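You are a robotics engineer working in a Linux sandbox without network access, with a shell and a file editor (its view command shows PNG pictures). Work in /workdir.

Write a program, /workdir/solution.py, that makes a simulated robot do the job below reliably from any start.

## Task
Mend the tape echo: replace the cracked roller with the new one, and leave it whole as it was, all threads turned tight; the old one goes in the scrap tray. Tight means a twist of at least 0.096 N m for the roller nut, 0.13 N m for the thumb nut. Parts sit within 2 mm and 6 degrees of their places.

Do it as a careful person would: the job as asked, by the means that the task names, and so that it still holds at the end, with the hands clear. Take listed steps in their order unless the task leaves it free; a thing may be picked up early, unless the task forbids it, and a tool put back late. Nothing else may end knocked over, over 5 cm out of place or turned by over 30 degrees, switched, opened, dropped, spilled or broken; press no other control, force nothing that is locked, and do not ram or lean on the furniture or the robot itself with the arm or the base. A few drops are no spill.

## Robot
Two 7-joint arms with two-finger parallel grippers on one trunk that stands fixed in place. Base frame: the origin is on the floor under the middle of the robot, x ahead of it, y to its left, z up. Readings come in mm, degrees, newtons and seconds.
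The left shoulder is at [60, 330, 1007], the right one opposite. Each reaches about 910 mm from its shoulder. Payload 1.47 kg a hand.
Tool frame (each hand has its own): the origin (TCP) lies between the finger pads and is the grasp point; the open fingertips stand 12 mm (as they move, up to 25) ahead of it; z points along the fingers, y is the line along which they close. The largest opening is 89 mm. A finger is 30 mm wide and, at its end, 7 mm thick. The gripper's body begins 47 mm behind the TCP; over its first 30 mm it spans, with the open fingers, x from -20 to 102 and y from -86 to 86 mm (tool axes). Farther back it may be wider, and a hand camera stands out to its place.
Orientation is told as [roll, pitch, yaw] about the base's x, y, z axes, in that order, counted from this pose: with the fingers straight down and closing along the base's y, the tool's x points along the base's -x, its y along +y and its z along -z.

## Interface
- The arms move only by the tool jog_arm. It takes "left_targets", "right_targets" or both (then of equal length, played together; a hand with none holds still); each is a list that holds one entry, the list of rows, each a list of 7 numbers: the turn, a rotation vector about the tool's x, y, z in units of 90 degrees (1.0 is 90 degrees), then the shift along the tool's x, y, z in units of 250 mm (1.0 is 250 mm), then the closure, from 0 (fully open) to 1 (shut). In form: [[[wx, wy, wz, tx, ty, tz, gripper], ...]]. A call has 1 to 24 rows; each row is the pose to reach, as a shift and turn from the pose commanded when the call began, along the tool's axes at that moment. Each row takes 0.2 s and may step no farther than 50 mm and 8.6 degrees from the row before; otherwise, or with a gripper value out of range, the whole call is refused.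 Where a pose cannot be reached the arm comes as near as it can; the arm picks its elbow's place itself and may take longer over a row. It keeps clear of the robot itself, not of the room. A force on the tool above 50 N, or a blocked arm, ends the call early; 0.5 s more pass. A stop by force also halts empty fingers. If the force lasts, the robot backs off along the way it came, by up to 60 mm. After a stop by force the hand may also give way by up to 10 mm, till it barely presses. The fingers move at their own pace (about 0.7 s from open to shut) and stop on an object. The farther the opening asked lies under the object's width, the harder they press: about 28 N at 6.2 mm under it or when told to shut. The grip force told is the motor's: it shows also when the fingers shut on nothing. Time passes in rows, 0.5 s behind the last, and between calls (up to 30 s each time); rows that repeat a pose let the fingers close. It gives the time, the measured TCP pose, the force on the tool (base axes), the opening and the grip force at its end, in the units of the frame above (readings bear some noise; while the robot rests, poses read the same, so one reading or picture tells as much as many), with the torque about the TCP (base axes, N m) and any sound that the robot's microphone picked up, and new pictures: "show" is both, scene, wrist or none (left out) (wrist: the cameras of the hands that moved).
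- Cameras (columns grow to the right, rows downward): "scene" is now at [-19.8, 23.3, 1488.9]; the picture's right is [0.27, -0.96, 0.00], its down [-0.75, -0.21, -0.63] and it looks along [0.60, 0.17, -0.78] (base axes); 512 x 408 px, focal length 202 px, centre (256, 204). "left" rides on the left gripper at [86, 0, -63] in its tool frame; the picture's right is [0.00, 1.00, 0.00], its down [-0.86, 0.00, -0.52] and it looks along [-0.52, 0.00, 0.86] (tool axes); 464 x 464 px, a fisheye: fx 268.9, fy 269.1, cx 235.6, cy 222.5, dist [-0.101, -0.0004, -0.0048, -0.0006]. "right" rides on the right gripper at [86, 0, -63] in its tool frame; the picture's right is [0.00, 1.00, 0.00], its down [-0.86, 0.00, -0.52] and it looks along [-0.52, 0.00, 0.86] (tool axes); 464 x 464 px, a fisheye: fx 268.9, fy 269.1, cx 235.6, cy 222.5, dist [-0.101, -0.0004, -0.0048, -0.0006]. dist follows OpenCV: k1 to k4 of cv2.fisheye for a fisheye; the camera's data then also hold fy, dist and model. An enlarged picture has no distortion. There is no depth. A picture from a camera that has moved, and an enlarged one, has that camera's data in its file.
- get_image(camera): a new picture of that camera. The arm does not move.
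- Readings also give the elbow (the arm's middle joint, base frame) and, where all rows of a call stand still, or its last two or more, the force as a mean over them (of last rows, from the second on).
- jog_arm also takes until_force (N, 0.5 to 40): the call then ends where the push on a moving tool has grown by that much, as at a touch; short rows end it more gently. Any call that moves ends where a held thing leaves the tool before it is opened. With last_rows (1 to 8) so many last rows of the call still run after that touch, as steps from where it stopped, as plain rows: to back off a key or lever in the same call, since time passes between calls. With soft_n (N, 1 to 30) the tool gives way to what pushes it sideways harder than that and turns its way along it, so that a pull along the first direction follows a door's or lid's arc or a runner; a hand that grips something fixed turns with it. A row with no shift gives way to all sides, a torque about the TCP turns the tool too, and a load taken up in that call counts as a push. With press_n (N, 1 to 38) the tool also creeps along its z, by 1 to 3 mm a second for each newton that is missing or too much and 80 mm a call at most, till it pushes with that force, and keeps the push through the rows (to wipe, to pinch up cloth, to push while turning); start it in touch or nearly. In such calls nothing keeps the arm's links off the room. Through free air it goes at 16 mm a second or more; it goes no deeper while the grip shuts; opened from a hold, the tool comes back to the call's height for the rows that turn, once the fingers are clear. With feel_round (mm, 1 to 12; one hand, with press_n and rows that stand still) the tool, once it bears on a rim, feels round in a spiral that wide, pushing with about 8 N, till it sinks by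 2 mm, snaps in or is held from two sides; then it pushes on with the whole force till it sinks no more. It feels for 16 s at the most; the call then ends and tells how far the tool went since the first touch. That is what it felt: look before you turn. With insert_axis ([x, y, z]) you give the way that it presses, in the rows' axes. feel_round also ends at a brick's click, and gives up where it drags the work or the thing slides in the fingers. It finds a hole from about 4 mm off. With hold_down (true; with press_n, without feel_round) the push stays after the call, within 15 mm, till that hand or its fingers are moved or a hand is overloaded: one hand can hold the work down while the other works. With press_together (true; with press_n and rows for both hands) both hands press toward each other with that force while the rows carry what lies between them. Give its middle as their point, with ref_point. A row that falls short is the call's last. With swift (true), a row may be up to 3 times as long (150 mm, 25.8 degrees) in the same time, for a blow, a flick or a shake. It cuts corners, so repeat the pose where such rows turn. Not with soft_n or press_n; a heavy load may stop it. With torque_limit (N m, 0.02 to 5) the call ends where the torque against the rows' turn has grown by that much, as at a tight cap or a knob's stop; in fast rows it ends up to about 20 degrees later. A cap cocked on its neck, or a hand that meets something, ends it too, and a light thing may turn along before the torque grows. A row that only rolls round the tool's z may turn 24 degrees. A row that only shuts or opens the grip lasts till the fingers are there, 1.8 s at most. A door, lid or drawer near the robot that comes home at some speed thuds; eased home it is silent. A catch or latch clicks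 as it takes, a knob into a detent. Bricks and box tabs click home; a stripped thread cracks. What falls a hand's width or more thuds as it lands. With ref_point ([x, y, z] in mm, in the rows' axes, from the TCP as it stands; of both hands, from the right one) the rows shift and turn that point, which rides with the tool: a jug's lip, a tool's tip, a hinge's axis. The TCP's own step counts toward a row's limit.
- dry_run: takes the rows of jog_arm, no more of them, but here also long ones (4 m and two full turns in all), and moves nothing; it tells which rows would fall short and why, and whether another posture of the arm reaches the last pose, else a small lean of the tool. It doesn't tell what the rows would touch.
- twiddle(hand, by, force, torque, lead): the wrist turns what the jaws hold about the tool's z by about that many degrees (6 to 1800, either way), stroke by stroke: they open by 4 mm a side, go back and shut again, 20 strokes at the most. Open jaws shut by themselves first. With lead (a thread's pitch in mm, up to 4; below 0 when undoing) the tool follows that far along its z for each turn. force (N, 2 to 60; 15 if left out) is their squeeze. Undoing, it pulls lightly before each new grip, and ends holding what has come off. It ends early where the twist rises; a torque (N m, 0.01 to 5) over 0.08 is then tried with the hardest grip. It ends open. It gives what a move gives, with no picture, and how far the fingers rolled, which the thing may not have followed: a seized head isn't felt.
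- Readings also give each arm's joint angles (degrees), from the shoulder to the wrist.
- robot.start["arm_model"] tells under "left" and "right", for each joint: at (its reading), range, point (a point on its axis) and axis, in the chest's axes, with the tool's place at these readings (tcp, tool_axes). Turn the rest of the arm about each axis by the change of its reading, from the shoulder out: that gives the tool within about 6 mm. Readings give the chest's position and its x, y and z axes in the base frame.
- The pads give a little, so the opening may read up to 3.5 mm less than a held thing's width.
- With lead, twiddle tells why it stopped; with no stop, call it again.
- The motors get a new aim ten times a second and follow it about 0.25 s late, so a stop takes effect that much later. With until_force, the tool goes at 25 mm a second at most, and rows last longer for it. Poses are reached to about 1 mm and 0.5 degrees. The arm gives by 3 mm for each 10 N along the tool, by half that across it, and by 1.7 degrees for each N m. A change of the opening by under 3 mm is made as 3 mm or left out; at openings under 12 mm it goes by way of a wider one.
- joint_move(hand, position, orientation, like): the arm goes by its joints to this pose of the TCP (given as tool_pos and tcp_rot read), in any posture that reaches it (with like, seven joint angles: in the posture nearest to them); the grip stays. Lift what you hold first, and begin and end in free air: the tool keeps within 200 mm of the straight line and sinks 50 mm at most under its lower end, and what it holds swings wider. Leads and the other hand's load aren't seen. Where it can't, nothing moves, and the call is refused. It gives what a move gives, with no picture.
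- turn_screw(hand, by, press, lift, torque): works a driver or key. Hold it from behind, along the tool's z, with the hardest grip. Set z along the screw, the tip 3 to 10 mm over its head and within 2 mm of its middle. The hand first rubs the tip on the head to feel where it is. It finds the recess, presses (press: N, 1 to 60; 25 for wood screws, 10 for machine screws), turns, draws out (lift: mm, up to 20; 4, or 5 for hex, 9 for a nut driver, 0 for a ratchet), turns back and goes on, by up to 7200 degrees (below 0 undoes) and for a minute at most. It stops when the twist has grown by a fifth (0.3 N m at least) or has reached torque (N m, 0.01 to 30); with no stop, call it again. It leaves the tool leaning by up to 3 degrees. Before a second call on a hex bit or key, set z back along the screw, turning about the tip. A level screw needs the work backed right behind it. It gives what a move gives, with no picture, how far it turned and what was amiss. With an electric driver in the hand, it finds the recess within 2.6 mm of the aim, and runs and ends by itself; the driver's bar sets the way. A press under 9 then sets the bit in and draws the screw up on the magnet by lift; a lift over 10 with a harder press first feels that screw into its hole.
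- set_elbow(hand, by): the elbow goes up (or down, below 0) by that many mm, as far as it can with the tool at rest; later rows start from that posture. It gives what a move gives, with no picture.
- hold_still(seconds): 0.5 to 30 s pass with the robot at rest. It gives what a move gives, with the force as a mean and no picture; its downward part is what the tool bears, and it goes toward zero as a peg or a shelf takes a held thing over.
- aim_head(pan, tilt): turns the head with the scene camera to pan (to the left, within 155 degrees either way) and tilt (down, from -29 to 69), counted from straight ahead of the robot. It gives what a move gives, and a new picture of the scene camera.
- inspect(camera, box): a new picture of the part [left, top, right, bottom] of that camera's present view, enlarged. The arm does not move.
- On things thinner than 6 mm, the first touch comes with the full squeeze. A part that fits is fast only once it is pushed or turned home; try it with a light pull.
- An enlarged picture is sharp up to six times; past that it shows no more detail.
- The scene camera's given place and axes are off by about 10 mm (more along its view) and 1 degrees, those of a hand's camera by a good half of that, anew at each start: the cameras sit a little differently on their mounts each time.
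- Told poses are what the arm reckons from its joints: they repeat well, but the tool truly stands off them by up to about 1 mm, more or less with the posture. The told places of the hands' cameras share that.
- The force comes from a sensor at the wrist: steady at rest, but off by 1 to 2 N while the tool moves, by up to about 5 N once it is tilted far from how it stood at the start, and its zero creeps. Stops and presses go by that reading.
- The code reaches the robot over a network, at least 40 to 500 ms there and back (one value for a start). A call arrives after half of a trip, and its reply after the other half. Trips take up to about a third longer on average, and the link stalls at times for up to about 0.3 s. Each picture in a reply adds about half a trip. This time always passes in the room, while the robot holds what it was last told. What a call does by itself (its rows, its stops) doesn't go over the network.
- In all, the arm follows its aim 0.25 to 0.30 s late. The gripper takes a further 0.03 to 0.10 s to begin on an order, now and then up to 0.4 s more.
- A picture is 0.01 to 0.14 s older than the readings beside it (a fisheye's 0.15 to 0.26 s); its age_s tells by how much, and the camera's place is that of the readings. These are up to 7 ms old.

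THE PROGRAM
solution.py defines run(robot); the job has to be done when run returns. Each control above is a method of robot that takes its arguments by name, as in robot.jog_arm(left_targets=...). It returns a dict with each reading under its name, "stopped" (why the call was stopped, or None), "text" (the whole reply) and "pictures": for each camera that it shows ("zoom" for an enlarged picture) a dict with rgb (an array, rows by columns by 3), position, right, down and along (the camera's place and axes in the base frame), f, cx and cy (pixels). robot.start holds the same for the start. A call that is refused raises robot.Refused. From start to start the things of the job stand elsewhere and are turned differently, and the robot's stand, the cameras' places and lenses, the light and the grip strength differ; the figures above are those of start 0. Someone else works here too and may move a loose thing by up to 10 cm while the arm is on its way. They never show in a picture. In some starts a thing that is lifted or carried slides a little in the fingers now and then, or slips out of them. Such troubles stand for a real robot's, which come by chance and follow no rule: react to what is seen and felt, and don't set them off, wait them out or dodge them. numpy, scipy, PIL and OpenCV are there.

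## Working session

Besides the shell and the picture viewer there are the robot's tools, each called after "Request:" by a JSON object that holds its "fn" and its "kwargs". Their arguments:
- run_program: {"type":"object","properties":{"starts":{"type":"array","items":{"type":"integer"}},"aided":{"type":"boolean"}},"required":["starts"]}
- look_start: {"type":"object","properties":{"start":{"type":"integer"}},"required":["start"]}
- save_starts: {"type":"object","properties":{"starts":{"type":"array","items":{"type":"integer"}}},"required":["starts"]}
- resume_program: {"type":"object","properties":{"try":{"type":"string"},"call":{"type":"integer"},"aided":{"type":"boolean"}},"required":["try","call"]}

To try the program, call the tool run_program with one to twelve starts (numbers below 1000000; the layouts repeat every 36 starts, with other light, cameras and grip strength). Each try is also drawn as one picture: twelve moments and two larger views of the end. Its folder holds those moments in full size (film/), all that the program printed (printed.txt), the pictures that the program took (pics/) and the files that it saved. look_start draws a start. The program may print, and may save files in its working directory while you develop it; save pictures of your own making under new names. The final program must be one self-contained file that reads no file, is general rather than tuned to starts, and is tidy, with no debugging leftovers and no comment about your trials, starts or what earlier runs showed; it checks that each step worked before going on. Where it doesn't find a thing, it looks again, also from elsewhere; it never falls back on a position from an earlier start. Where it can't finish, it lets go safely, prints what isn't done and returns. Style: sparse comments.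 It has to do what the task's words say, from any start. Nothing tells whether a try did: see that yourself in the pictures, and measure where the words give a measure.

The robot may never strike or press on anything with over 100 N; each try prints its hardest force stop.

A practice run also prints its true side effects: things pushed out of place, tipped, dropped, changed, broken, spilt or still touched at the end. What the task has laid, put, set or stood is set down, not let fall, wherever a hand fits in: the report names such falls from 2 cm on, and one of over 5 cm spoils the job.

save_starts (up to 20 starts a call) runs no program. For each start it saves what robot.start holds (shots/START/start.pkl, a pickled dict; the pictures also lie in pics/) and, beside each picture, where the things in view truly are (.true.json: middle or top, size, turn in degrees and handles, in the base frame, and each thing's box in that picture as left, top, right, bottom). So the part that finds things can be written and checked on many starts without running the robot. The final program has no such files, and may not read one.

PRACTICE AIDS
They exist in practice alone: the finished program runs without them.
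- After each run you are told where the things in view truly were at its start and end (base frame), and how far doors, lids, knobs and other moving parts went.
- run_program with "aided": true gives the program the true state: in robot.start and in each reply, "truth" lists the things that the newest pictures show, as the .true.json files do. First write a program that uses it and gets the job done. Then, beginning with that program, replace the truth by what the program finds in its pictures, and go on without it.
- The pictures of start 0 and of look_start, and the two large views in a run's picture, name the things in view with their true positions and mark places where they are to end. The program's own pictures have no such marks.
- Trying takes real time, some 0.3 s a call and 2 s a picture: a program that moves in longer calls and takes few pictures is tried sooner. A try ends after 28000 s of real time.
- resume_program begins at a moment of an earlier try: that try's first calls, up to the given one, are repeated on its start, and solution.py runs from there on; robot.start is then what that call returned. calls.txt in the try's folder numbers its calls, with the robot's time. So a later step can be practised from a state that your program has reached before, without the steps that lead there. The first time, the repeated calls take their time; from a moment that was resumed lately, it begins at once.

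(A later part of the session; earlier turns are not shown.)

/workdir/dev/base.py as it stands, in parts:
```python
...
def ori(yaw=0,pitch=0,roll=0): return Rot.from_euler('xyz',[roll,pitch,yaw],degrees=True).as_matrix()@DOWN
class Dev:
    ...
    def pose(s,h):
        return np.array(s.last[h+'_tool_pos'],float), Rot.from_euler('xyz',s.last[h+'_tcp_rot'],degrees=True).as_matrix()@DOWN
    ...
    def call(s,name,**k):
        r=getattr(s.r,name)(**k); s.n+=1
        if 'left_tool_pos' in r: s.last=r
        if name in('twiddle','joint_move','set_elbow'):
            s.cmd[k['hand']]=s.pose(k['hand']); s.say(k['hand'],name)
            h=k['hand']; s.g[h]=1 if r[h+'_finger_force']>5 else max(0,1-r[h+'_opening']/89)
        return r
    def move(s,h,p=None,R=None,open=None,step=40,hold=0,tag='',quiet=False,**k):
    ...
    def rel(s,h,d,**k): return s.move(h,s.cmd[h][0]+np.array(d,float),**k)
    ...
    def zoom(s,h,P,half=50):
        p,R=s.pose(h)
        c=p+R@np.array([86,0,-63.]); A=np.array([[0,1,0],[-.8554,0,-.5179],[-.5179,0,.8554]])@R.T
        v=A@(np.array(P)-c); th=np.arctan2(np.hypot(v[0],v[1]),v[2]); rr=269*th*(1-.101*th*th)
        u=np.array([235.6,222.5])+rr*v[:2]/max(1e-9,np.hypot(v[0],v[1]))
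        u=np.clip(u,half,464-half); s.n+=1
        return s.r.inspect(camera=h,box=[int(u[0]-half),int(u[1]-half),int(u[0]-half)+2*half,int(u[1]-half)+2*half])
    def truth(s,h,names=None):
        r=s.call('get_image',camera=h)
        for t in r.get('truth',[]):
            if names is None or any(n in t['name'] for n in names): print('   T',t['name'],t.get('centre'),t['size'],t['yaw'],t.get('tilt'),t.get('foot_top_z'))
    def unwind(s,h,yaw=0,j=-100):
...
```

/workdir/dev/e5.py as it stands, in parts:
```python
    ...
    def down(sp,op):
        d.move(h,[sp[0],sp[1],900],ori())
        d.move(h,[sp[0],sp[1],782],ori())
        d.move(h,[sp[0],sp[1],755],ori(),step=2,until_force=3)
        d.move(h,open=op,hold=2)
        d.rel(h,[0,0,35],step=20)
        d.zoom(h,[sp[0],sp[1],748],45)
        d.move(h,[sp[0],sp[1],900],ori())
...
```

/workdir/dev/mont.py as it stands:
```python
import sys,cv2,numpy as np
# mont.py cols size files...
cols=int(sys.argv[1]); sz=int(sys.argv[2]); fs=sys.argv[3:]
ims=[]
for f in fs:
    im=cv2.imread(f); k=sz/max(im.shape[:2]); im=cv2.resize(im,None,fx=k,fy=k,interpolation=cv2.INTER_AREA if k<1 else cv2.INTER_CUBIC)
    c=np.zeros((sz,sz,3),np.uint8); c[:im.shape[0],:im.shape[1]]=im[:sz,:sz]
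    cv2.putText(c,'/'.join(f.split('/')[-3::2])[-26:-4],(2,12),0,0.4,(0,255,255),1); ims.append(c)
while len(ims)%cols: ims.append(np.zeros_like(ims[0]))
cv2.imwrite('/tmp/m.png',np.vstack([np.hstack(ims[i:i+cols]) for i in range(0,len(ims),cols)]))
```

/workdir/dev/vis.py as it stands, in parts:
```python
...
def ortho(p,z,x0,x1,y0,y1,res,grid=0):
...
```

```bash
cd /workdir; R=$(ls -d runs/* | tail -1); cat $R/printed.txt | head -46 | cut -c1-210; tail -1 $R/calls.txt
```

```text
4  r t 732.9 p [589.0, -260.0, 767.5] [0.2, -0.1, -0.2] F [0.4, -0.6, 0.1] M [0.09, 0.07, -0.01] op 16.5 17.0 j7 -156.9
7  r t 739.0 p [640.2, 54.8, 861.1] [0.0, -0.1, -0.2] F [0.5, -0.9, 0.2] M [0.12, 0.08, -0.01] op 16.5 16.6 j7 -136.3
8  r t 742.2 p [640.4, 55.0, 841.2] [0.0, -0.1, -0.1] F [0.5, -0.8, 1.0] M [0.13, 0.09, 0.0] op 16.5 17.8 j7 -135.9
   > stopped in row 12 (right hand): touch
9  r t 747.8 p [639.6, 54.8, 841.0] [0.6, -0.7, 0.0] F [1.2, -0.6, 0.8] M [0.13, 0.13, -0.02] op 16.8 17.6 j7 -135.6
   > the right tool went since the first touch: [-0.9, -0.3, -0.3]
   > stopped in row 3 (right hand): it sank and bears again, or is held from two sides; the commanded pose is now the measured one
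10  r t 749.0 p [639.6, 54.7, 840.9] [0.6, -0.7, 0.0] F [1.2, -0.9, 0.6] M [0.12, 0.12, -0.01] op 16.8 17.5 j7 -135.6
   > stopped in row 4 (right hand): touch
11  r t 750.4 p [639.6, 54.8, 840.9] [0.6, -0.7, 0.0] F [0.8, -1.0, 0.3] M [0.13, 0.13, -0.02] op 28.1 0.0 j7 -135.6
12  r t 751.6 p [639.1, 54.7, 890.0] [0.6, -0.6, 0.0] F [0.8, -1.0, 0.0] M [0.14, 0.12, 0.0] op 28.1 0.1 j7 -136.7
   T spacer collar [640.0, 55.0, 818.0] [17.0, 17.0, 8.0] -90.0 0 [814.0, 822.0]
17  r t 758.3 p [641.7, -260.0, 766.8] [-0.1, 0.0, -0.1] F [0.3, -0.9, 0.4] M [0.11, 0.05, -0.01] op 20.0 27.2 j7 -157.3
20  r t 764.5 p [639.5, 55.1, 860.3] [-0.1, 0.0, -0.1] F [0.6, -1.0, -0.1] M [0.13, 0.1, -0.02] op 20.0 27.7 j7 -136.3
21  r t 766.0 p [640.0, 55.2, 855.1] [0.0, 0.0, -0.1] F [0.5, -0.8, 0.0] M [0.11, 0.05, -0.01] op 20.0 28.0 j7 -136.2
   > stopped in row 5 (right hand): touch
22  r t 771.0 p [639.8, 55.1, 855.0] [0.2, -0.4, -0.6] F [0.9, -0.5, 0.3] M [0.15, 0.05, 0.01] op 20.0 27.8 j7 -135.5
   > the right tool went since the first touch: [-0.1, -0.1, -0.1]
   > stopped in row 3 (right hand): it sank and bears again, or is held from two sides; the commanded pose is now the measured one
23 roll 290 first r t 774.6 p [639.8, 55.2, 854.2] [-0.5, -0.3, 69.3] F [-0.3, -0.8, 3.5] M [0.07, 0.17, 0.01] op 20.0 27.9 j7 138.6
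   T roller nut [640.0, 55.0, 832.0] [21.0, 20.0, 10.0] -39.0 0 [827.0, 837.0]
25 pull r t 776.4 p [639.8, 55.2, 854.2] [-0.4, -0.3, 69.6] F [0.8, -0.4, 0.5] M [0.11, 0.09, -0.04] op 20.0 28.2 j7 138.3
26  r t 778.0 p [639.8, 55.2, 854.2] [-0.5, -0.3, 69.6] F [-0.4, -1.2, 3.1] M [0.08, 0.14, -0.03] op 20.0 27.7 j7 138.3
27 roll -298.3  r t 781.6 p [640.5, 54.8, 851.3] [0.2, -0.6, 7.8] F [0.5, -0.9, 0.1] M [0.13, 0.08, -0.01] op 29.3 0.0 j7 -143.6
29 roll 320  r t 787.8 p [640.0, 54.9, 850.9] [0.1, -0.3, 64.2] F [0.4, -0.6, 0.2] M [0.07, 0.09, -0.01] op 20.9 27.2 j7 143.1
30 roll -303.1  r t 791.5 p [640.5, 55.0, 851.4] [0.1, 0.0, 7.5] F [0.8, -1.0, 0.4] M [0.13, 0.11, -0.02] op 28.7 0.0 j7 -143.7
32 roll 320  r t 797.9 p [640.2, 55.6, 847.5] [0.2, -0.4, 64.1] F [0.5, 2.0, 0.2] M [0.14, 0.12, 0.01] op 20.9 27.4 j7 142.9
33 roll -302.9  r t 801.6 p [640.1, 55.8, 848.3] [0.2, 0.1, 7.2] F [0.5, -0.3, 0.5] M [0.04, 0.09, 0.0] op 29.6 0.2 j7 -143.5
35 roll 320  r t 807.7 p [640.1, 55.2, 844.5] [0.0, -0.3, 64.1] F [0.8, 1.8, 0.2] M [0.18, 0.14, -0.02] op 20.9 27.7 j7 142.8
36 roll -302.8  r t 811.3 p [640.4, 54.7, 844.0] [0.0, 0.2, 7.1] F [0.3, -0.8, -0.2] M [0.12, 0.08, -0.02] op 29.6 0.0 j7 -143.4
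38 roll 320  r t 817.4 p [640.1, 55.0, 841.3] [0.2, -0.1, 64.0] F [-0.6, -1.4, 0.3] M [0.07, -0.01, -0.02] op 20.9 27.7 j7 142.8
39 roll -302.8  r t 821.1 p [640.3, 54.8, 841.1] [0.0, 0.1, 7.0] F [0.3, -1.2, 0.5] M [0.14, 0.06, -0.01] op 29.6 0.1 j7 -143.1
41 roll 320  r t 824.3 p [638.1, 57.3, 841.0] [0.3, 0.3, -52.3] F [-0.3, 1.7, 1.5] M [0.04, 0.09, -0.02] op 19.7 26.9 j7 -86.7
   > stopped in row 6 (right hand): the torque grew by the amount asked; the commanded pose is now the measured one
42 still r t 825.8 p [638.1, 57.2, 841.0] [0.3, 0.3, -52.3] F [-0.7, 1.3, 2.0] M [0.06, 0.1, -0.03] op 19.7 26.7 j7 -86.8
   T roller nut [640.0, 55.0, 829.0] [21.0, 20.0, 10.0] 56.0 0 [824.0, 834.0]
44  r t 827.6 p [639.2, 56.0, 838.9] [0.3, 0.3, -52.3] F [0.1, 0.0, 0.2] M [0.07, 0.09, 0.01] op 28.7 0.0 j7 -86.9
45 roll 26.900000000000006  r t 829.2 p [636.8, 63.2, 839.4] [0.1, 1.2, -78.2] F [1.8, 9.0, -1.8] M [0.39, 0.13, 0.25] op 29.3 1.3 j7 -62.2
46  r t 831.0 p [639.2, 59.4, 840.2] [0.1, 0.6, -79.1] F [2.0, 5.2, 0.2] M [0.21, -0.01, 0.0] op 20.9 27.4 j7 -61.6
47 roll 2  r t 832.4 p [639.3, 59.3, 840.2] [0.4, 0.9, -81.0] F [2.0, 4.9, 0.2] M [0.13, 0.01, 0.01] op 20.9 27.6 j7 -59.7
48 roll 2  r t 833.9 p [639.5, 59.3, 840.2] [0.2, 0.8, -83.0] F [2.1, 4.9, 0.0] M [0.19, 0.03, 0.02] op 20.9 27.3 j7 -57.9
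49 roll 2  r t 835.3 p [639.7, 59.3, 840.2] [0.1, 0.8, -85.1] F [4.2, 6.5, 0.0] M [0.2, -0.03, 0.03] op 20.9 27.7 j7 -55.9
50 roll 2  r t 836.7 p [639.8, 59.2, 840.0] [0.3, 0.8, -87.1] F [5.1, 7.1, 0.0] M [0.21, 0.16, 0.03] op 20.9 27.8 j7 -53.9
51 roll 2  r t 838.1 p [639.9, 59.2, 840.0] [0.2, 0.7, -89.1] F [4.1, 5.4, 0.1] M [0.21, 0.06, 0.02] op 20.9 28.1 j7 -52.1
52 roll 2  r t 839.6 p [640.1, 59.2, 840.0] [0.1, 0.8, -91.1] F [3.8, 5.0, -0.2] M [0.23, 0.03, 0.01] op 20.9 27.9 j7 -50.2
53 roll 2  r t 841.0 p [640.2, 59.2, 840.0] [0.2, 0.7, -92.9] F [4.8, 5.4, 0.0] M [0.17, 0.14, 0.01] op 20.9 28.0 j7 -48.5
213 862.4 s get_image
```

```bash
cd /workdir
cat > dev/e9.py <<'E'
import time
def run(robot):
    d=Dev(robot); t0=time.time()
    T=robot.start['truth']
    nuts=sorted([t['centre'] for t in T if t['name']=='thumb nut'],key=lambda c:c[1])
    X,Y=nuts[0][0],(nuts[0][1]+nuts[1][1])/2
    d.move('left',[X-70,Y+260,980],ori(20),hold=1); d.truth('left',['zz'])
    d.move('right',[X-70,Y-260,980],ori(-25),hold=1); d.truth('right',['new'])
    def roller():
        r=d.call('get_image',camera='right'); t=[t for t in r['truth'] if t['name']=='new roller']
        print('   ROLLER',t and (t[0]['centre'],t[0]['tilt']),d.pose('right')[0]); return t[0]['centre'] if t else None
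    h='right'; c=roller()
    if c and np.hypot(c[0]-60,c[1]+330)<715 and c[1]<Y-215:
        d.move(h,[c[0],c[1],860],ori(-25),open=42,hold=1); c=roller()
        d.move(h,[c[0],c[1],810],ori(-25),hold=1); d.zoom(h,[c[0],c[1],750],45); c=roller()
        d.move(h,[c[0],c[1],770],ori(-25),step=10); d.move(h,open=0,hold=2)
        d.move(h,[c[0],c[1],900],ori(-25),hold=1); d.zoom(h,[c[0],c[1],880],45); roller()
        d.move(h,[X-20,Y-120,900],ori(-25),hold=1); roller()
        d.move(h,[X-60,Y-280,900],ori(-25),hold=1); roller()
        d.move(h,[X-60,Y-280,785],ori(-25)); d.rel(h,[0,0,-25],step=2,until_force=3); d.move(h,open=42,hold=2)
        d.move(h,[X-60,Y-280,980],ori(-25))
    for h,c,sg in(('right',nuts[0],-1),('left',nuts[1],1)):
        if np.hypot(c[0]-60,c[1]-sg*330)>705: continue
        c=np.array([c[0],c[1],851.])
        d.move(h,c+[-30,0,80],ori(),open=70,hold=1); d.zoom(h,c,45)
        d.move(h,c+[0,0,40],ori(),hold=1); d.zoom(h,c,45)
        for yaw in(60,120,180):
            d.unwind(h,sg*yaw,-140+yaw); d.move(h,c+[0,0,40],ori(sg*yaw),hold=1,quiet=True); d.zoom(h,c,45)
        d.move(h,c+[-30,0,80],ori(sg*180),hold=1); d.zoom(h,c,45)
        d.unwind(h,sg*90,-50); d.move(h,c+[-30,0,80],ori(sg*90),hold=1); d.zoom(h,c,45)
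        d.unwind(h,0); d.move(h,c+[0,0,35],ori(),open=8,hold=3); d.rel(h,[0,0,-14],step=1.5,until_force=2.5,tag='TOUCH')
        d.rel(h,[0,0,15]); d.move(h,[X-120,Y+sg*260,980],ori(sg*20))
    d.move('right',[480,-200,1000],ori(0),open=40)
    d.call('aim_head',pan=-25,tilt=40); d.call('inspect',camera='scene',box=[196,154,316,274])
    print('real',time.time()-t0)
E
cat dev/base.py dev/e9.py > solution.py; python3 -m py_compile solution.py
```

```text
(no output)
```

Request:
{"fn": "run_program", "kwargs": {"starts": [1,4,5,13], "aided": true}}

```text
start 1: the program ran to its end; ended at 82 s after 72 calls; force stops 0; side effects: none; picture: runs/011_start1/film.png
truly, at the start (base frame, mm): new roller middle [634.0, -318.0, 747.0], turned -104.0 degrees; head cover middle [640.0, -70.0, 831.0], turned -90.0 degrees; thumb nut middle [640.0, 5.0, 845.0], turned -90.0 degrees; thumb nut middle [640.0, -145.0, 845.0], turned -90.0 degrees; echo scrap top [655.0, 210.0, 744.0], turned -90.0 degrees
truly, at the end (base frame, mm): new roller middle [580.0, -350.0, 747.0], turned -104.0 degrees; head cover middle [640.0, -70.0, 831.0], turned -90.0 degrees; thumb nut middle [640.0, 5.0, 845.0], turned -90.0 degrees; thumb nut middle [640.0, -145.0, 845.0], turned -90.0 degrees; cracked roller middle [640.0, -95.0, 807.0], turned -90.0 degrees; echo scrap top [655.0, 210.0, 744.0], turned -90.0 degrees; scrap tray middle [655.0, 210.0, 752.0], turned -90.0 degrees; tape echo middle [680.0, -70.0, 793.0], turned -90.0 degrees
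-0.01] op 70.0 0.1 j7 -83.3
40  r t 42.4 p [609.5, -145.7, 931.5] [0.0, -0.1, -90.0] F [-0.1, -0.1, -0.1] M [0.01, -0.01, 0.0] op 70.0 0.1 j7 -83.1
42 unwind r t 44.3 p [609.3, -145.6, 931.2] [0.0, -0.2, 0.1] F [-0.4, -0.4, 0.1] M [0.06, -0.05, 0.0] op 70.0 0.0 j7 -168.6
43  r t 46.0 p [639.2, -145.2, 886.6] [-0.1, 0.0, 0.1] F [-0.1, 0.1, 0.3] M [-0.01, -0.01, 0.0] op 8.4 0.1 j7 -170.6
44 TOUCH r t 48.5 p [640.1, -145.0, 876.5] [-0.1, 0.1, 0.1] F [-0.1, -0.3, 0.2] M [0.02, 0.01, 0.0] op 8.4 0.1 j7 -170.7
   > stopped in row 10 (right hand): touch
45  r t 49.6 p [639.8, -144.9, 891.5] [-0.1, 0.0, 0.1] F [0.0, -0.3, -0.4] M [0.06, 0.01, 0.0] op 8.4 0.2 j7 -170.3
46  r t 52.3 p [519.8, -329.3, 978.8] [0.2, 0.1, -19.9] F [0.1, -0.1, 0.2] M [0.02, 0.02, 0.0] op 8.4 0.2 j7 -159.1
47  l t 54.4 p [609.1, 4.4, 930.5] [-0.2, -0.1, -0.3] F [0.1, 0.3, 0.1] M [-0.04, 0.01, 0.0] op 70.0 0.1 j7 -155.3
49  l t 56.0 p [639.4, 4.8, 890.9] [-0.2, -0.1, -0.3] F [0.1, 0.7, 0.2] M [-0.1, 0.03, 0.0] op 70.0 0.1 j7 -156.6
51 unwind l t 57.6 p [639.5, 4.5, 890.7] [-0.1, 0.1, 59.9] F [-0.1, 0.4, -0.4] M [-0.05, -0.03, -0.01] op 70.0 0.1 j7 -100.3
54 unwind l t 60.4 p [639.3, 4.3, 890.4] [0.0, 0.2, 119.9] F [-0.1, -0.2, -0.1] M [0.01, -0.02, 0.0] op 70.0 0.1 j7 -43.9
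57 unwind l t 63.1 p [639.5, 4.6, 890.5] [0.1, 0.2, 179.9] F [0.0, 0.2, -0.5] M [-0.03, 0.0, 0.01] op 70.0 0.0 j7 13.0
60  l t 65.7 p [609.3, 5.2, 931.2] [0.1, 0.2, 179.6] F [-0.1, 0.2, 0.3] M [-0.03, 0.0, 0.01] op 70.0 0.1 j7 13.8
62 unwind l t 67.5 p [609.1, 4.2, 930.9] [-0.1, 0.0, 89.4] F [-0.1, 0.1, -0.2] M [-0.03, -0.01, 0.01] op 70.0 0.0 j7 -71.0
63  l t 68.6 p [609.3, 4.4, 930.6] [-0.1, -0.1, 89.6] F [0.0, 0.1, -0.1] M [-0.02, -0.01, 0.0] op 70.0 0.1 j7 -70.8
65 unwind l t 70.3 p [608.8, 3.9, 930.5] [0.1, -0.2, -0.5] F [-0.1, 0.3, -0.1] M [-0.04, -0.02, 0.0] op 70.0 0.0 j7 -155.2
66  l t 72.0 p [639.1, 4.3, 885.6] [0.1, -0.2, -0.2] F [0.0, 0.1, 0.0] M [-0.02, -0.01, 0.0] op 8.4 0.1 j7 -156.3
67 TOUCH l t 74.5 p [639.1, 4.3, 876.4] [0.1, -0.2, -0.2] F [-0.1, 0.6, 0.8] M [-0.05, -0.02, 0.01] op 8.4 0.1 j7 -156.3
   > stopped in row 9 (left hand): touch
68  l t 75.6 p [639.1, 4.7, 891.2] [0.0, 0.0, -0.3] F [0.0, 0.2, 0.2] M [-0.04, -0.02, 0.0] op 8.4 0.1 j7 -156.2
69  l t 78.3 p [521.7, 190.1, 980.4] [-0.2, 0.1, 20.0] F [0.0, 0.4, 0.0] M [-0.06, -0.01, 0.0] op 8.4 0.1 j7 -144.0
70  r t 80.6 p [479.1, -201.5, 999.3] [0.2, -0.1, -0.2] F [0.2, 0.0, -0.4] M [0.0, 0.03, 0.0] op 39.6 0.1 j7 -160.5
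real 54.234808921813965

start 4: the program ran to its end; ended at 104 s after 72 calls; force stops 0; side effects: none; picture: runs/011_start4/film.png
truly, at the start (base frame, mm): new roller middle [648.0, -199.0, 747.0], turned -9.0 degrees; head cover middle [640.0, 30.0, 831.0], turned -90.0 degrees; thumb nut middle [640.0, 105.0, 845.0], turned -90.0 degrees; thumb nut middle [640.0, -45.0, 845.0], turned -90.0 degrees; echo scrap top [655.0, 310.0, 744.0], turned -90.0 degrees
truly, at the end (base frame, mm): new roller middle [581.0, -249.0, 747.0], turned -9.0 degrees; head cover middle [640.0, 30.0, 831.0], turned -90.0 degrees; thumb nut middle [640.0, 105.0, 845.0], turned -90.0 degrees; thumb nut middle [640.0, -45.0, 845.0], turned -90.0 degrees; echo scrap top [655.0, 310.0, 744.0], turned -90.0 degrees; scrap tray middle [655.0, 310.0, 752.0], turned -90.0 degrees; tape echo middle [680.0, 30.0, 793.0], turned -90.0 degrees
.0 0.0 j7 -77.1
40  r t 55.7 p [610.1, -45.2, 930.8] [-0.2, 0.0, -90.0] F [-0.2, -0.1, -0.1] M [0.03, -0.03, 0.01] op 70.0 0.1 j7 -77.0
42 unwind r t 58.2 p [609.8, -44.8, 931.5] [0.0, 0.0, 0.1] F [-0.2, 0.3, 0.4] M [-0.02, -0.04, 0.0] op 70.0 0.1 j7 -161.5
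43  r t 60.2 p [639.9, -45.8, 885.8] [-0.1, 0.1, -0.1] F [-0.3, 0.0, 0.3] M [0.01, -0.05, 0.0] op 8.4 0.0 j7 -163.0
44 TOUCH r t 63.2 p [640.0, -45.2, 875.7] [-0.1, 0.1, -0.1] F [-0.7, 0.0, 0.8] M [0.0, -0.07, 0.0] op 8.4 0.1 j7 -163.1
   > stopped in row 10 (right hand): touch
45  r t 64.5 p [639.9, -45.6, 891.2] [0.0, 0.1, -0.1] F [-0.3, 0.0, 0.3] M [0.0, -0.05, -0.01] op 8.4 0.1 j7 -162.7
46  r t 66.7 p [519.3, -230.6, 979.1] [0.1, 0.0, -19.7] F [-0.4, 0.3, -0.2] M [-0.04, -0.07, -0.01] op 8.4 0.0 j7 -147.9
47  l t 69.0 p [609.2, 104.8, 929.6] [0.2, 0.3, -0.2] F [0.4, 0.0, 0.1] M [-0.01, 0.05, -0.01] op 70.0 0.1 j7 -168.8
49  l t 71.3 p [639.1, 105.4, 889.6] [0.2, 0.4, -0.1] F [-0.1, 0.1, 0.1] M [-0.02, -0.02, 0.0] op 70.0 0.0 j7 -170.7
51 unwind l t 73.6 p [639.0, 104.9, 890.1] [0.3, 0.2, 60.0] F [0.1, 0.2, 0.1] M [-0.03, 0.0, -0.01] op 70.0 0.1 j7 -114.6
54 unwind l t 77.2 p [639.1, 105.3, 889.7] [0.2, -0.1, 120.2] F [-0.2, -0.4, 0.2] M [0.06, -0.04, 0.0] op 70.0 0.0 j7 -59.1
57 unwind l t 81.0 p [639.1, 105.8, 890.7] [0.0, -0.3, 180.0] F [0.1, -0.1, 0.2] M [0.02, -0.01, -0.01] op 70.0 0.1 j7 -3.0
60  l t 84.7 p [609.4, 105.4, 930.1] [0.0, -0.3, 179.9] F [0.0, -0.1, -0.1] M [0.0, -0.01, 0.0] op 70.0 0.1 j7 -1.9
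62 unwind l t 87.1 p [608.9, 105.3, 929.4] [0.1, 0.1, 89.6] F [0.0, -0.4, 0.0] M [0.05, -0.01, 0.01] op 70.0 0.1 j7 -85.9
63  l t 88.5 p [609.2, 105.4, 929.7] [0.0, 0.1, 89.9] F [0.0, -0.2, -0.1] M [0.02, 0.0, 0.0] op 70.0 0.1 j7 -85.7
65 unwind l t 90.9 p [609.3, 105.1, 930.2] [0.2, 0.1, -0.4] F [-0.5, -0.5, -0.3] M [0.06, -0.07, 0.01] op 70.0 0.0 j7 -169.0
66  l t 92.9 p [639.3, 105.2, 885.1] [0.3, 0.4, -0.2] F [-0.1, -0.3, 0.3] M [0.04, -0.02, 0.0] op 8.4 0.1 j7 -171.5
67 TOUCH l t 95.5 p [639.5, 105.2, 876.0] [0.3, 0.4, -0.2] F [-0.3, 0.1, 0.8] M [0.01, -0.01, 0.0] op 8.4 0.1 j7 -171.6
   > stopped in row 9 (left hand): touch
68  l t 96.9 p [639.4, 105.1, 891.0] [0.3, 0.4, -0.1] F [0.1, 0.0, 0.1] M [0.0, 0.01, 0.0] op 8.4 0.1 j7 -171.1
69  l t 99.9 p [519.9, 289.7, 978.9] [-0.2, 0.1, 20.2] F [0.1, 0.1, -0.1] M [-0.03, 0.01, 0.0] op 8.4 0.0 j7 -153.4
70  r t 101.6 p [479.5, -200.5, 999.2] [0.2, 0.0, 0.5] F [0.0, 0.1, 0.3] M [0.02, 0.01, -0.01] op 40.4 0.0 j7 -160.0
real 63.48438906669617

start 5: the program ran to its end; ended at 92 s after 72 calls; force stops 0; side effects: none; picture: runs/011_start5/film.png
truly, at the start (base frame, mm): new roller middle [628.0, -304.0, 747.0], turned -104.0 degrees; head cover middle [640.0, -20.0, 831.0], turned -90.0 degrees; thumb nut middle [640.0, 55.0, 845.0], turned -90.0 degrees; thumb nut middle [640.0, -95.0, 845.0], turned -90.0 degrees; echo scrap top [655.0, 260.0, 744.0], turned -90.0 degrees; scrap tray middle [655.0, 260.0, 752.0], turned -90.0 degrees; tape echo middle [679.0, -20.0, 793.0], turned -90.0 degrees
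truly, at the end (base frame, mm): new roller middle [581.0, -301.0, 747.0], turned -104.0 degrees; head cover middle [640.0, -20.0, 831.0], turned -90.0 degrees; thumb nut middle [640.0, 55.0, 845.0], turned -90.0 degrees; thumb nut middle [640.0, -95.0, 845.0], turned -90.0 degrees; cracked roller middle [640.0, -45.0, 807.0], turned -90.0 degrees; echo scrap top [655.0, 260.0, 744.0], turned -90.0 degrees; scrap tray middle [655.0, 260.0, 752.0], turned -90.0 degrees; tape echo middle [680.0, -20.0, 793.0], turned -90.0 degrees
.0] op 70.0 0.0 j7 -81.3
40  r t 49.4 p [609.3, -94.4, 931.2] [0.0, 0.1, -90.1] F [-0.1, 0.1, 0.1] M [-0.01, 0.0, 0.0] op 70.0 0.1 j7 -81.1
42 unwind r t 51.6 p [609.0, -94.5, 931.3] [-0.1, 0.0, 0.3] F [0.2, -0.1, 0.4] M [0.02, 0.04, 0.0] op 70.0 0.1 j7 -165.4
43  r t 53.4 p [639.0, -94.5, 886.2] [-0.1, 0.0, 0.2] F [0.1, 0.1, 0.0] M [-0.01, 0.03, 0.0] op 8.4 0.1 j7 -168.0
44 TOUCH r t 56.2 p [639.8, -94.6, 875.3] [-0.1, 0.0, 0.2] F [0.0, 0.0, 0.6] M [-0.01, 0.03, 0.0] op 8.4 0.1 j7 -168.1
   > stopped in row 10 (right hand): touch
45  r t 57.3 p [639.0, -94.8, 890.2] [-0.1, 0.0, 0.1] F [0.1, 0.2, -0.3] M [-0.02, 0.03, 0.0] op 8.4 0.0 j7 -167.7
46  r t 59.5 p [518.9, -279.7, 980.2] [0.3, -0.3, -20.1] F [0.4, -0.3, 0.1] M [0.04, 0.07, 0.0] op 8.4 0.1 j7 -152.4
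47  l t 61.6 p [610.0, 55.0, 930.7] [0.2, -0.2, 0.1] F [0.2, -0.2, 0.2] M [0.02, 0.01, 0.0] op 70.0 0.1 j7 -164.0
49  l t 63.5 p [640.4, 55.3, 890.6] [0.2, -0.2, 0.2] F [-0.1, -0.3, -0.2] M [0.05, -0.01, 0.01] op 70.0 0.1 j7 -165.5
51 unwind l t 65.4 p [639.7, 55.1, 890.4] [0.0, -0.1, 60.2] F [-0.1, -0.4, -0.1] M [0.05, -0.01, -0.01] op 70.0 0.1 j7 -110.0
54 unwind l t 68.6 p [640.0, 55.3, 890.7] [-0.3, -0.1, 120.3] F [0.2, 0.3, 0.2] M [-0.02, 0.02, 0.01] op 70.0 0.0 j7 -53.4
57 unwind l t 71.7 p [639.7, 54.7, 891.6] [-0.2, 0.1, 179.9] F [0.0, 0.1, 0.0] M [-0.02, 0.0, 0.01] op 70.0 0.0 j7 3.0
60  l t 74.9 p [609.6, 55.1, 930.6] [-0.2, 0.1, 180.0] F [0.2, -0.1, 0.1] M [0.01, 0.02, 0.0] op 70.0 0.0 j7 3.9
62 unwind l t 77.1 p [610.2, 55.2, 930.8] [-0.2, 0.0, 89.9] F [-0.4, -0.2, -0.1] M [0.03, -0.06, -0.01] op 70.0 0.1 j7 -80.8
63  l t 78.4 p [610.4, 55.3, 930.5] [-0.2, 0.0, 89.9] F [-0.2, -0.3, 0.0] M [0.04, -0.03, 0.0] op 70.0 0.0 j7 -80.8
65 unwind l t 80.5 p [610.3, 54.3, 930.8] [0.2, -0.2, -0.5] F [-0.1, 0.0, 0.0] M [-0.02, -0.02, 0.0] op 70.0 0.1 j7 -164.9
66  l t 82.4 p [640.5, 55.4, 885.5] [0.0, -0.1, -0.2] F [-0.1, -0.3, -0.1] M [0.05, -0.02, 0.0] op 8.4 0.1 j7 -166.5
67 TOUCH l t 85.0 p [640.2, 55.4, 876.1] [0.0, -0.1, -0.2] F [0.0, -0.2, 0.4] M [0.05, 0.0, -0.01] op 8.4 0.2 j7 -166.6
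   > stopped in row 9 (left hand): touch
68  l t 86.1 p [639.9, 55.6, 891.0] [-0.1, -0.2, -0.2] F [-0.1, -0.1, -0.2] M [0.02, -0.02, 0.0] op 8.4 0.0 j7 -166.2
69  l t 88.3 p [519.1, 239.3, 980.7] [-0.1, -0.3, 20.0] F [-0.3, -0.1, 0.0] M [0.01, -0.04, 0.0] op 8.4 0.1 j7 -148.0
70  r t 89.7 p [478.7, -200.0, 999.5] [0.2, -0.4, -0.1] F [0.2, 0.3, 0.3] M [-0.04, 0.05, 0.0] op 39.6 0.1 j7 -159.1
real 60.34920930862427

start 13: the program ran to its end; ended at 91 s after 72 calls; force stops 0; side effects: none; picture: runs/011_start13/film.png
truly, at the start (base frame, mm): new roller middle [641.0, -235.0, 747.0], turned 68.0 degrees; head cover middle [690.0, 30.0, 831.0], turned -90.0 degrees; thumb nut middle [690.0, 105.0, 845.0], turned -90.0 degrees; thumb nut middle [690.0, -45.0, 845.0], turned -90.0 degrees; echo scrap top [705.0, 310.0, 744.0], turned -90.0 degrees
truly, at the end (base frame, mm): new roller middle [630.0, -250.0, 747.0], turned 68.0 degrees; head cover middle [690.0, 30.0, 831.0], turned -90.0 degrees; thumb nut middle [690.0, 105.0, 845.0], turned -90.0 degrees; thumb nut middle [690.0, -45.0, 845.0], turned -90.0 degrees; cracked roller middle [690.0, 5.0, 807.0], turned -90.0 degrees; echo scrap top [705.0, 310.0, 744.0], turned -90.0 degrees; scrap tray middle [705.0, 310.0, 752.0], turned -90.0 degrees; tape echo middle [730.0, 30.0, 793.0], turned -90.0 degrees
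.3 0.0 j7 -76.3
40  r t 47.7 p [660.9, -44.3, 930.5] [-0.1, -0.1, -90.2] F [0.1, 0.0, 0.3] M [0.0, 0.01, 0.0] op 70.3 0.0 j7 -76.1
42 unwind r t 49.7 p [660.5, -44.9, 930.9] [-0.2, -0.2, -0.1] F [0.2, 0.1, 0.0] M [-0.01, 0.01, 0.0] op 70.3 0.1 j7 -161.9
43  r t 51.5 p [690.1, -44.8, 885.8] [-0.2, -0.2, -0.3] F [-0.1, 0.1, 0.1] M [-0.02, -0.02, 0.0] op 7.7 0.0 j7 -162.0
44 TOUCH r t 54.1 p [691.3, -44.4, 876.3] [-0.2, -0.2, -0.3] F [0.0, 0.0, 0.4] M [-0.01, 0.03, 0.01] op 7.3 0.0 j7 -162.1
   > stopped in row 9 (right hand): touch
45  r t 55.3 p [691.0, -45.0, 890.9] [-0.2, -0.2, -0.3] F [0.1, 0.0, -0.1] M [0.01, 0.02, 0.0] op 7.7 0.0 j7 -161.8
46  r t 58.1 p [571.3, -230.3, 979.7] [0.1, 0.4, -19.9] F [-0.1, 0.0, 0.1] M [0.01, -0.01, -0.01] op 7.7 0.1 j7 -153.4
47  l t 60.4 p [659.3, 104.5, 929.5] [0.3, 0.0, -0.3] F [0.3, 0.1, -0.4] M [-0.02, 0.04, 0.01] op 70.0 0.1 j7 -164.8
49  l t 62.2 p [688.8, 105.3, 888.7] [0.3, 0.1, -0.2] F [0.1, 0.1, -0.4] M [-0.03, 0.0, 0.01] op 70.0 0.0 j7 -165.6
51 unwind l t 64.0 p [689.5, 105.1, 890.1] [0.1, -0.2, 60.2] F [0.0, 0.4, 0.2] M [-0.06, -0.02, 0.0] op 70.0 0.2 j7 -108.9
54 unwind l t 67.0 p [689.6, 105.1, 890.4] [0.0, -0.1, 119.8] F [0.6, 0.6, 0.3] M [-0.09, 0.09, 0.0] op 70.0 0.1 j7 -52.9
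57 unwind l t 70.1 p [689.5, 104.8, 889.7] [-0.2, 0.2, 179.9] F [0.3, 0.6, 0.1] M [-0.09, 0.04, 0.0] op 70.0 0.1 j7 4.1
60  l t 73.1 p [659.0, 105.4, 929.9] [-0.1, 0.2, 179.6] F [0.3, 0.2, 0.2] M [-0.05, 0.03, 0.0] op 70.0 0.0 j7 4.2
62 unwind l t 75.1 p [659.2, 104.0, 929.9] [-0.3, -0.3, 89.5] F [0.4, 0.0, 0.4] M [-0.03, 0.04, 0.01] op 70.0 0.1 j7 -79.9
63  l t 76.3 p [659.0, 104.9, 929.8] [-0.2, -0.3, 89.7] F [0.4, 0.1, -0.3] M [-0.03, 0.06, 0.01] op 70.0 0.1 j7 -79.8
65 unwind l t 78.3 p [659.6, 104.9, 929.5] [0.1, -0.1, -0.5] F [0.2, 0.6, 0.0] M [-0.11, 0.03, 0.01] op 70.0 0.1 j7 -165.4
66  l t 80.2 p [689.2, 105.1, 884.5] [0.3, 0.2, -0.3] F [0.3, 0.2, -0.3] M [-0.03, 0.04, 0.01] op 8.4 0.1 j7 -165.9
67 TOUCH l t 82.8 p [689.6, 104.8, 875.8] [0.3, 0.2, -0.3] F [-0.4, 0.5, 0.3] M [-0.06, -0.08, 0.01] op 8.4 0.0 j7 -166.0
   > stopped in row 9 (left hand): touch
68  l t 83.9 p [688.5, 105.2, 890.4] [0.2, -0.1, -0.3] F [0.1, 0.3, -0.3] M [-0.06, 0.01, 0.01] op 8.4 0.1 j7 -165.7
69  l t 86.1 p [568.7, 290.2, 979.0] [-0.1, -0.1, 20.2] F [0.2, 0.1, 0.1] M [-0.03, 0.01, 0.01] op 8.4 0.0 j7 -157.7
70  r t 88.3 p [481.2, -201.4, 1000.6] [0.3, 0.4, 0.1] F [0.0, 0.3, -0.1] M [-0.04, 0.01, 0.0] op 39.5 0.0 j7 -160.9
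real 59.56052112579346
```

```bash
cd /workdir; for R in $(ls -d runs/* | tail -4); do echo $R; grep -E "ROLLER|TOUCH|real|>" $R/printed.txt | grep -v "touch$" | cut -c1-170; tail -1 $R/calls.txt; done
```

```text
runs/011_start1
   ROLLER ([634.0, -318.0, 747.0], 0) [ 570.4 -330.2  980.3]
   ROLLER ([634.0, -318.0, 747.0], 0) [ 633.9 -317.9  859.8]
   ROLLER ([634.0, -318.0, 747.0], 0) [ 633.5 -318.4  810.1]
   ROLLER ([634.0, -318.0, 877.0], 0) [ 634.2 -318.4  900.5]
   ROLLER ([620.0, -190.0, 877.0], 0) [ 619.5 -189.9  900.4]
   ROLLER ([580.0, -350.0, 877.0], 0) [ 580.2 -350.1  900.2]
44 TOUCH r t 48.5 p [640.1, -145.0, 876.5] [-0.1, 0.1, 0.1] F [-0.1, -0.3, 0.2] M [0.02, 0.01, 0.0] op 8.4 0.1 j7 -170.7
67 TOUCH l t 74.5 p [639.1, 4.3, 876.4] [0.1, -0.2, -0.2] F [-0.1, 0.6, 0.8] M [-0.05, -0.02, 0.01] op 8.4 0.1 j7 -156.3
real 54.234808921813965
72 82.2 s inspect
runs/011_start13
   ROLLER ([641.0, -235.0, 747.0], 0) [ 620.6 -230.2  980.3]
   ROLLER ([641.0, -235.0, 747.0], 0) [ 641.4 -234.8  859.8]
   ROLLER ([641.0, -235.0, 747.0], 0) [ 641.  -234.8  809.6]
   ROLLER ([640.0, -235.0, 876.0], 0) [ 640.9 -235.3  900.2]
   ROLLER ([670.0, -90.0, 876.0], 0) [670.2 -89.8 899.4]
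   ROLLER ([630.0, -250.0, 877.0], 0) [ 629.9 -250.1  900.4]
44 TOUCH r t 54.1 p [691.3, -44.4, 876.3] [-0.2, -0.2, -0.3] F [0.0, 0.0, 0.4] M [-0.01, 0.03, 0.01] op 7.3 0.0 j7 -162.1
67 TOUCH l t 82.8 p [689.6, 104.8, 875.8] [0.3, 0.2, -0.3] F [-0.4, 0.5, 0.3] M [-0.06, -0.08, 0.01] op 8.4 0.0 j7 -166.0
real 59.56052112579346
72 90.3 s inspect
runs/011_start4
   ROLLER ([648.0, -199.0, 747.0], 0) [ 570.6 -230.2  979.7]
   ROLLER ([648.0, -199.0, 747.0], 0) [ 648.1 -198.4  859.1]
   ROLLER ([648.0, -199.0, 747.0], 0) [ 648.3 -198.9  809.7]
   ROLLER ([648.0, -198.0, 877.0], 0) [ 647.7 -198.3  900.5]
   ROLLER ([620.0, -90.0, 877.0], 0) [620.6 -89.3 900.2]
   ROLLER ([580.0, -250.0, 876.0], 0) [ 580.2 -249.6  899.7]
44 TOUCH r t 63.2 p [640.0, -45.2, 875.7] [-0.1, 0.1, -0.1] F [-0.7, 0.0, 0.8] M [0.0, -0.07, 0.0] op 8.4 0.1 j7 -163.1
67 TOUCH l t 95.5 p [639.5, 105.2, 876.0] [0.3, 0.4, -0.2] F [-0.3, 0.1, 0.8] M [0.01, -0.01, 0.0] op 8.4 0.1 j7 -171.6
real 63.48438906669617
72 104.0 s inspect
runs/011_start5
   ROLLER ([628.0, -304.0, 747.0], 0) [ 569.6 -280.8  980.1]
   ROLLER ([628.0, -304.0, 747.0], 0) [ 627.7 -304.8  860.3]
   ROLLER ([628.0, -304.0, 747.0], 0) [ 627.2 -304.5  809.3]
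   ROLLER ([628.0, -304.0, 877.0], 0) [ 627.8 -304.5  900.3]
   ROLLER ([620.0, -140.0, 876.0], 0) [ 619.8 -139.9  899.2]
   ROLLER ([580.0, -300.0, 877.0], 0) [ 579.4 -300.1  899.7]
44 TOUCH r t 56.2 p [639.8, -94.6, 875.3] [-0.1, 0.0, 0.2] F [0.0, 0.0, 0.6] M [-0.01, 0.03, 0.0] op 8.4 0.1 j7 -168.1
67 TOUCH l t 85.0 p [640.2, 55.4, 876.1] [0.0, -0.1, -0.2] F [0.0, -0.2, 0.4] M [0.05, 0.0, -0.01] op 8.4 0.2 j7 -166.6
real 60.34920930862427
72 92.0 s inspect
```

```bash
cd /workdir
P=runs/011_start4/pics; ls $P | grep png | tr '\n' ' '; python3 dev/mont.py 5 280 $(ls runs/011_start4/pics/*zoom.png | sed -n '1,9p;17p') $(ls runs/011_start13/pics/*zoom.png | sed -n '1,2p;10,12p') $(ls runs/011_start5/pics/*zoom.png | sed -n '1,2p;10,12p')
```

```text
000_left.png 000_right.png 000_scene.png 002_left.png 005_right.png 006_right.png 008_right.png 011_zoom.png 012_right.png 017_zoom.png 018_right.png 020_right.png 023_right.png 031_zoom.png 033_zoom.png 037_zoom.png 040_zoom.png 044_zoom.png 046_zoom.png 050_zoom.png 059_zoom.png 061_zoom.png 065_zoom.png 069_zoom.png 073_zoom.png 075_zoom.png 079_zoom.png 088_scene.png 089_zoom.png 
```

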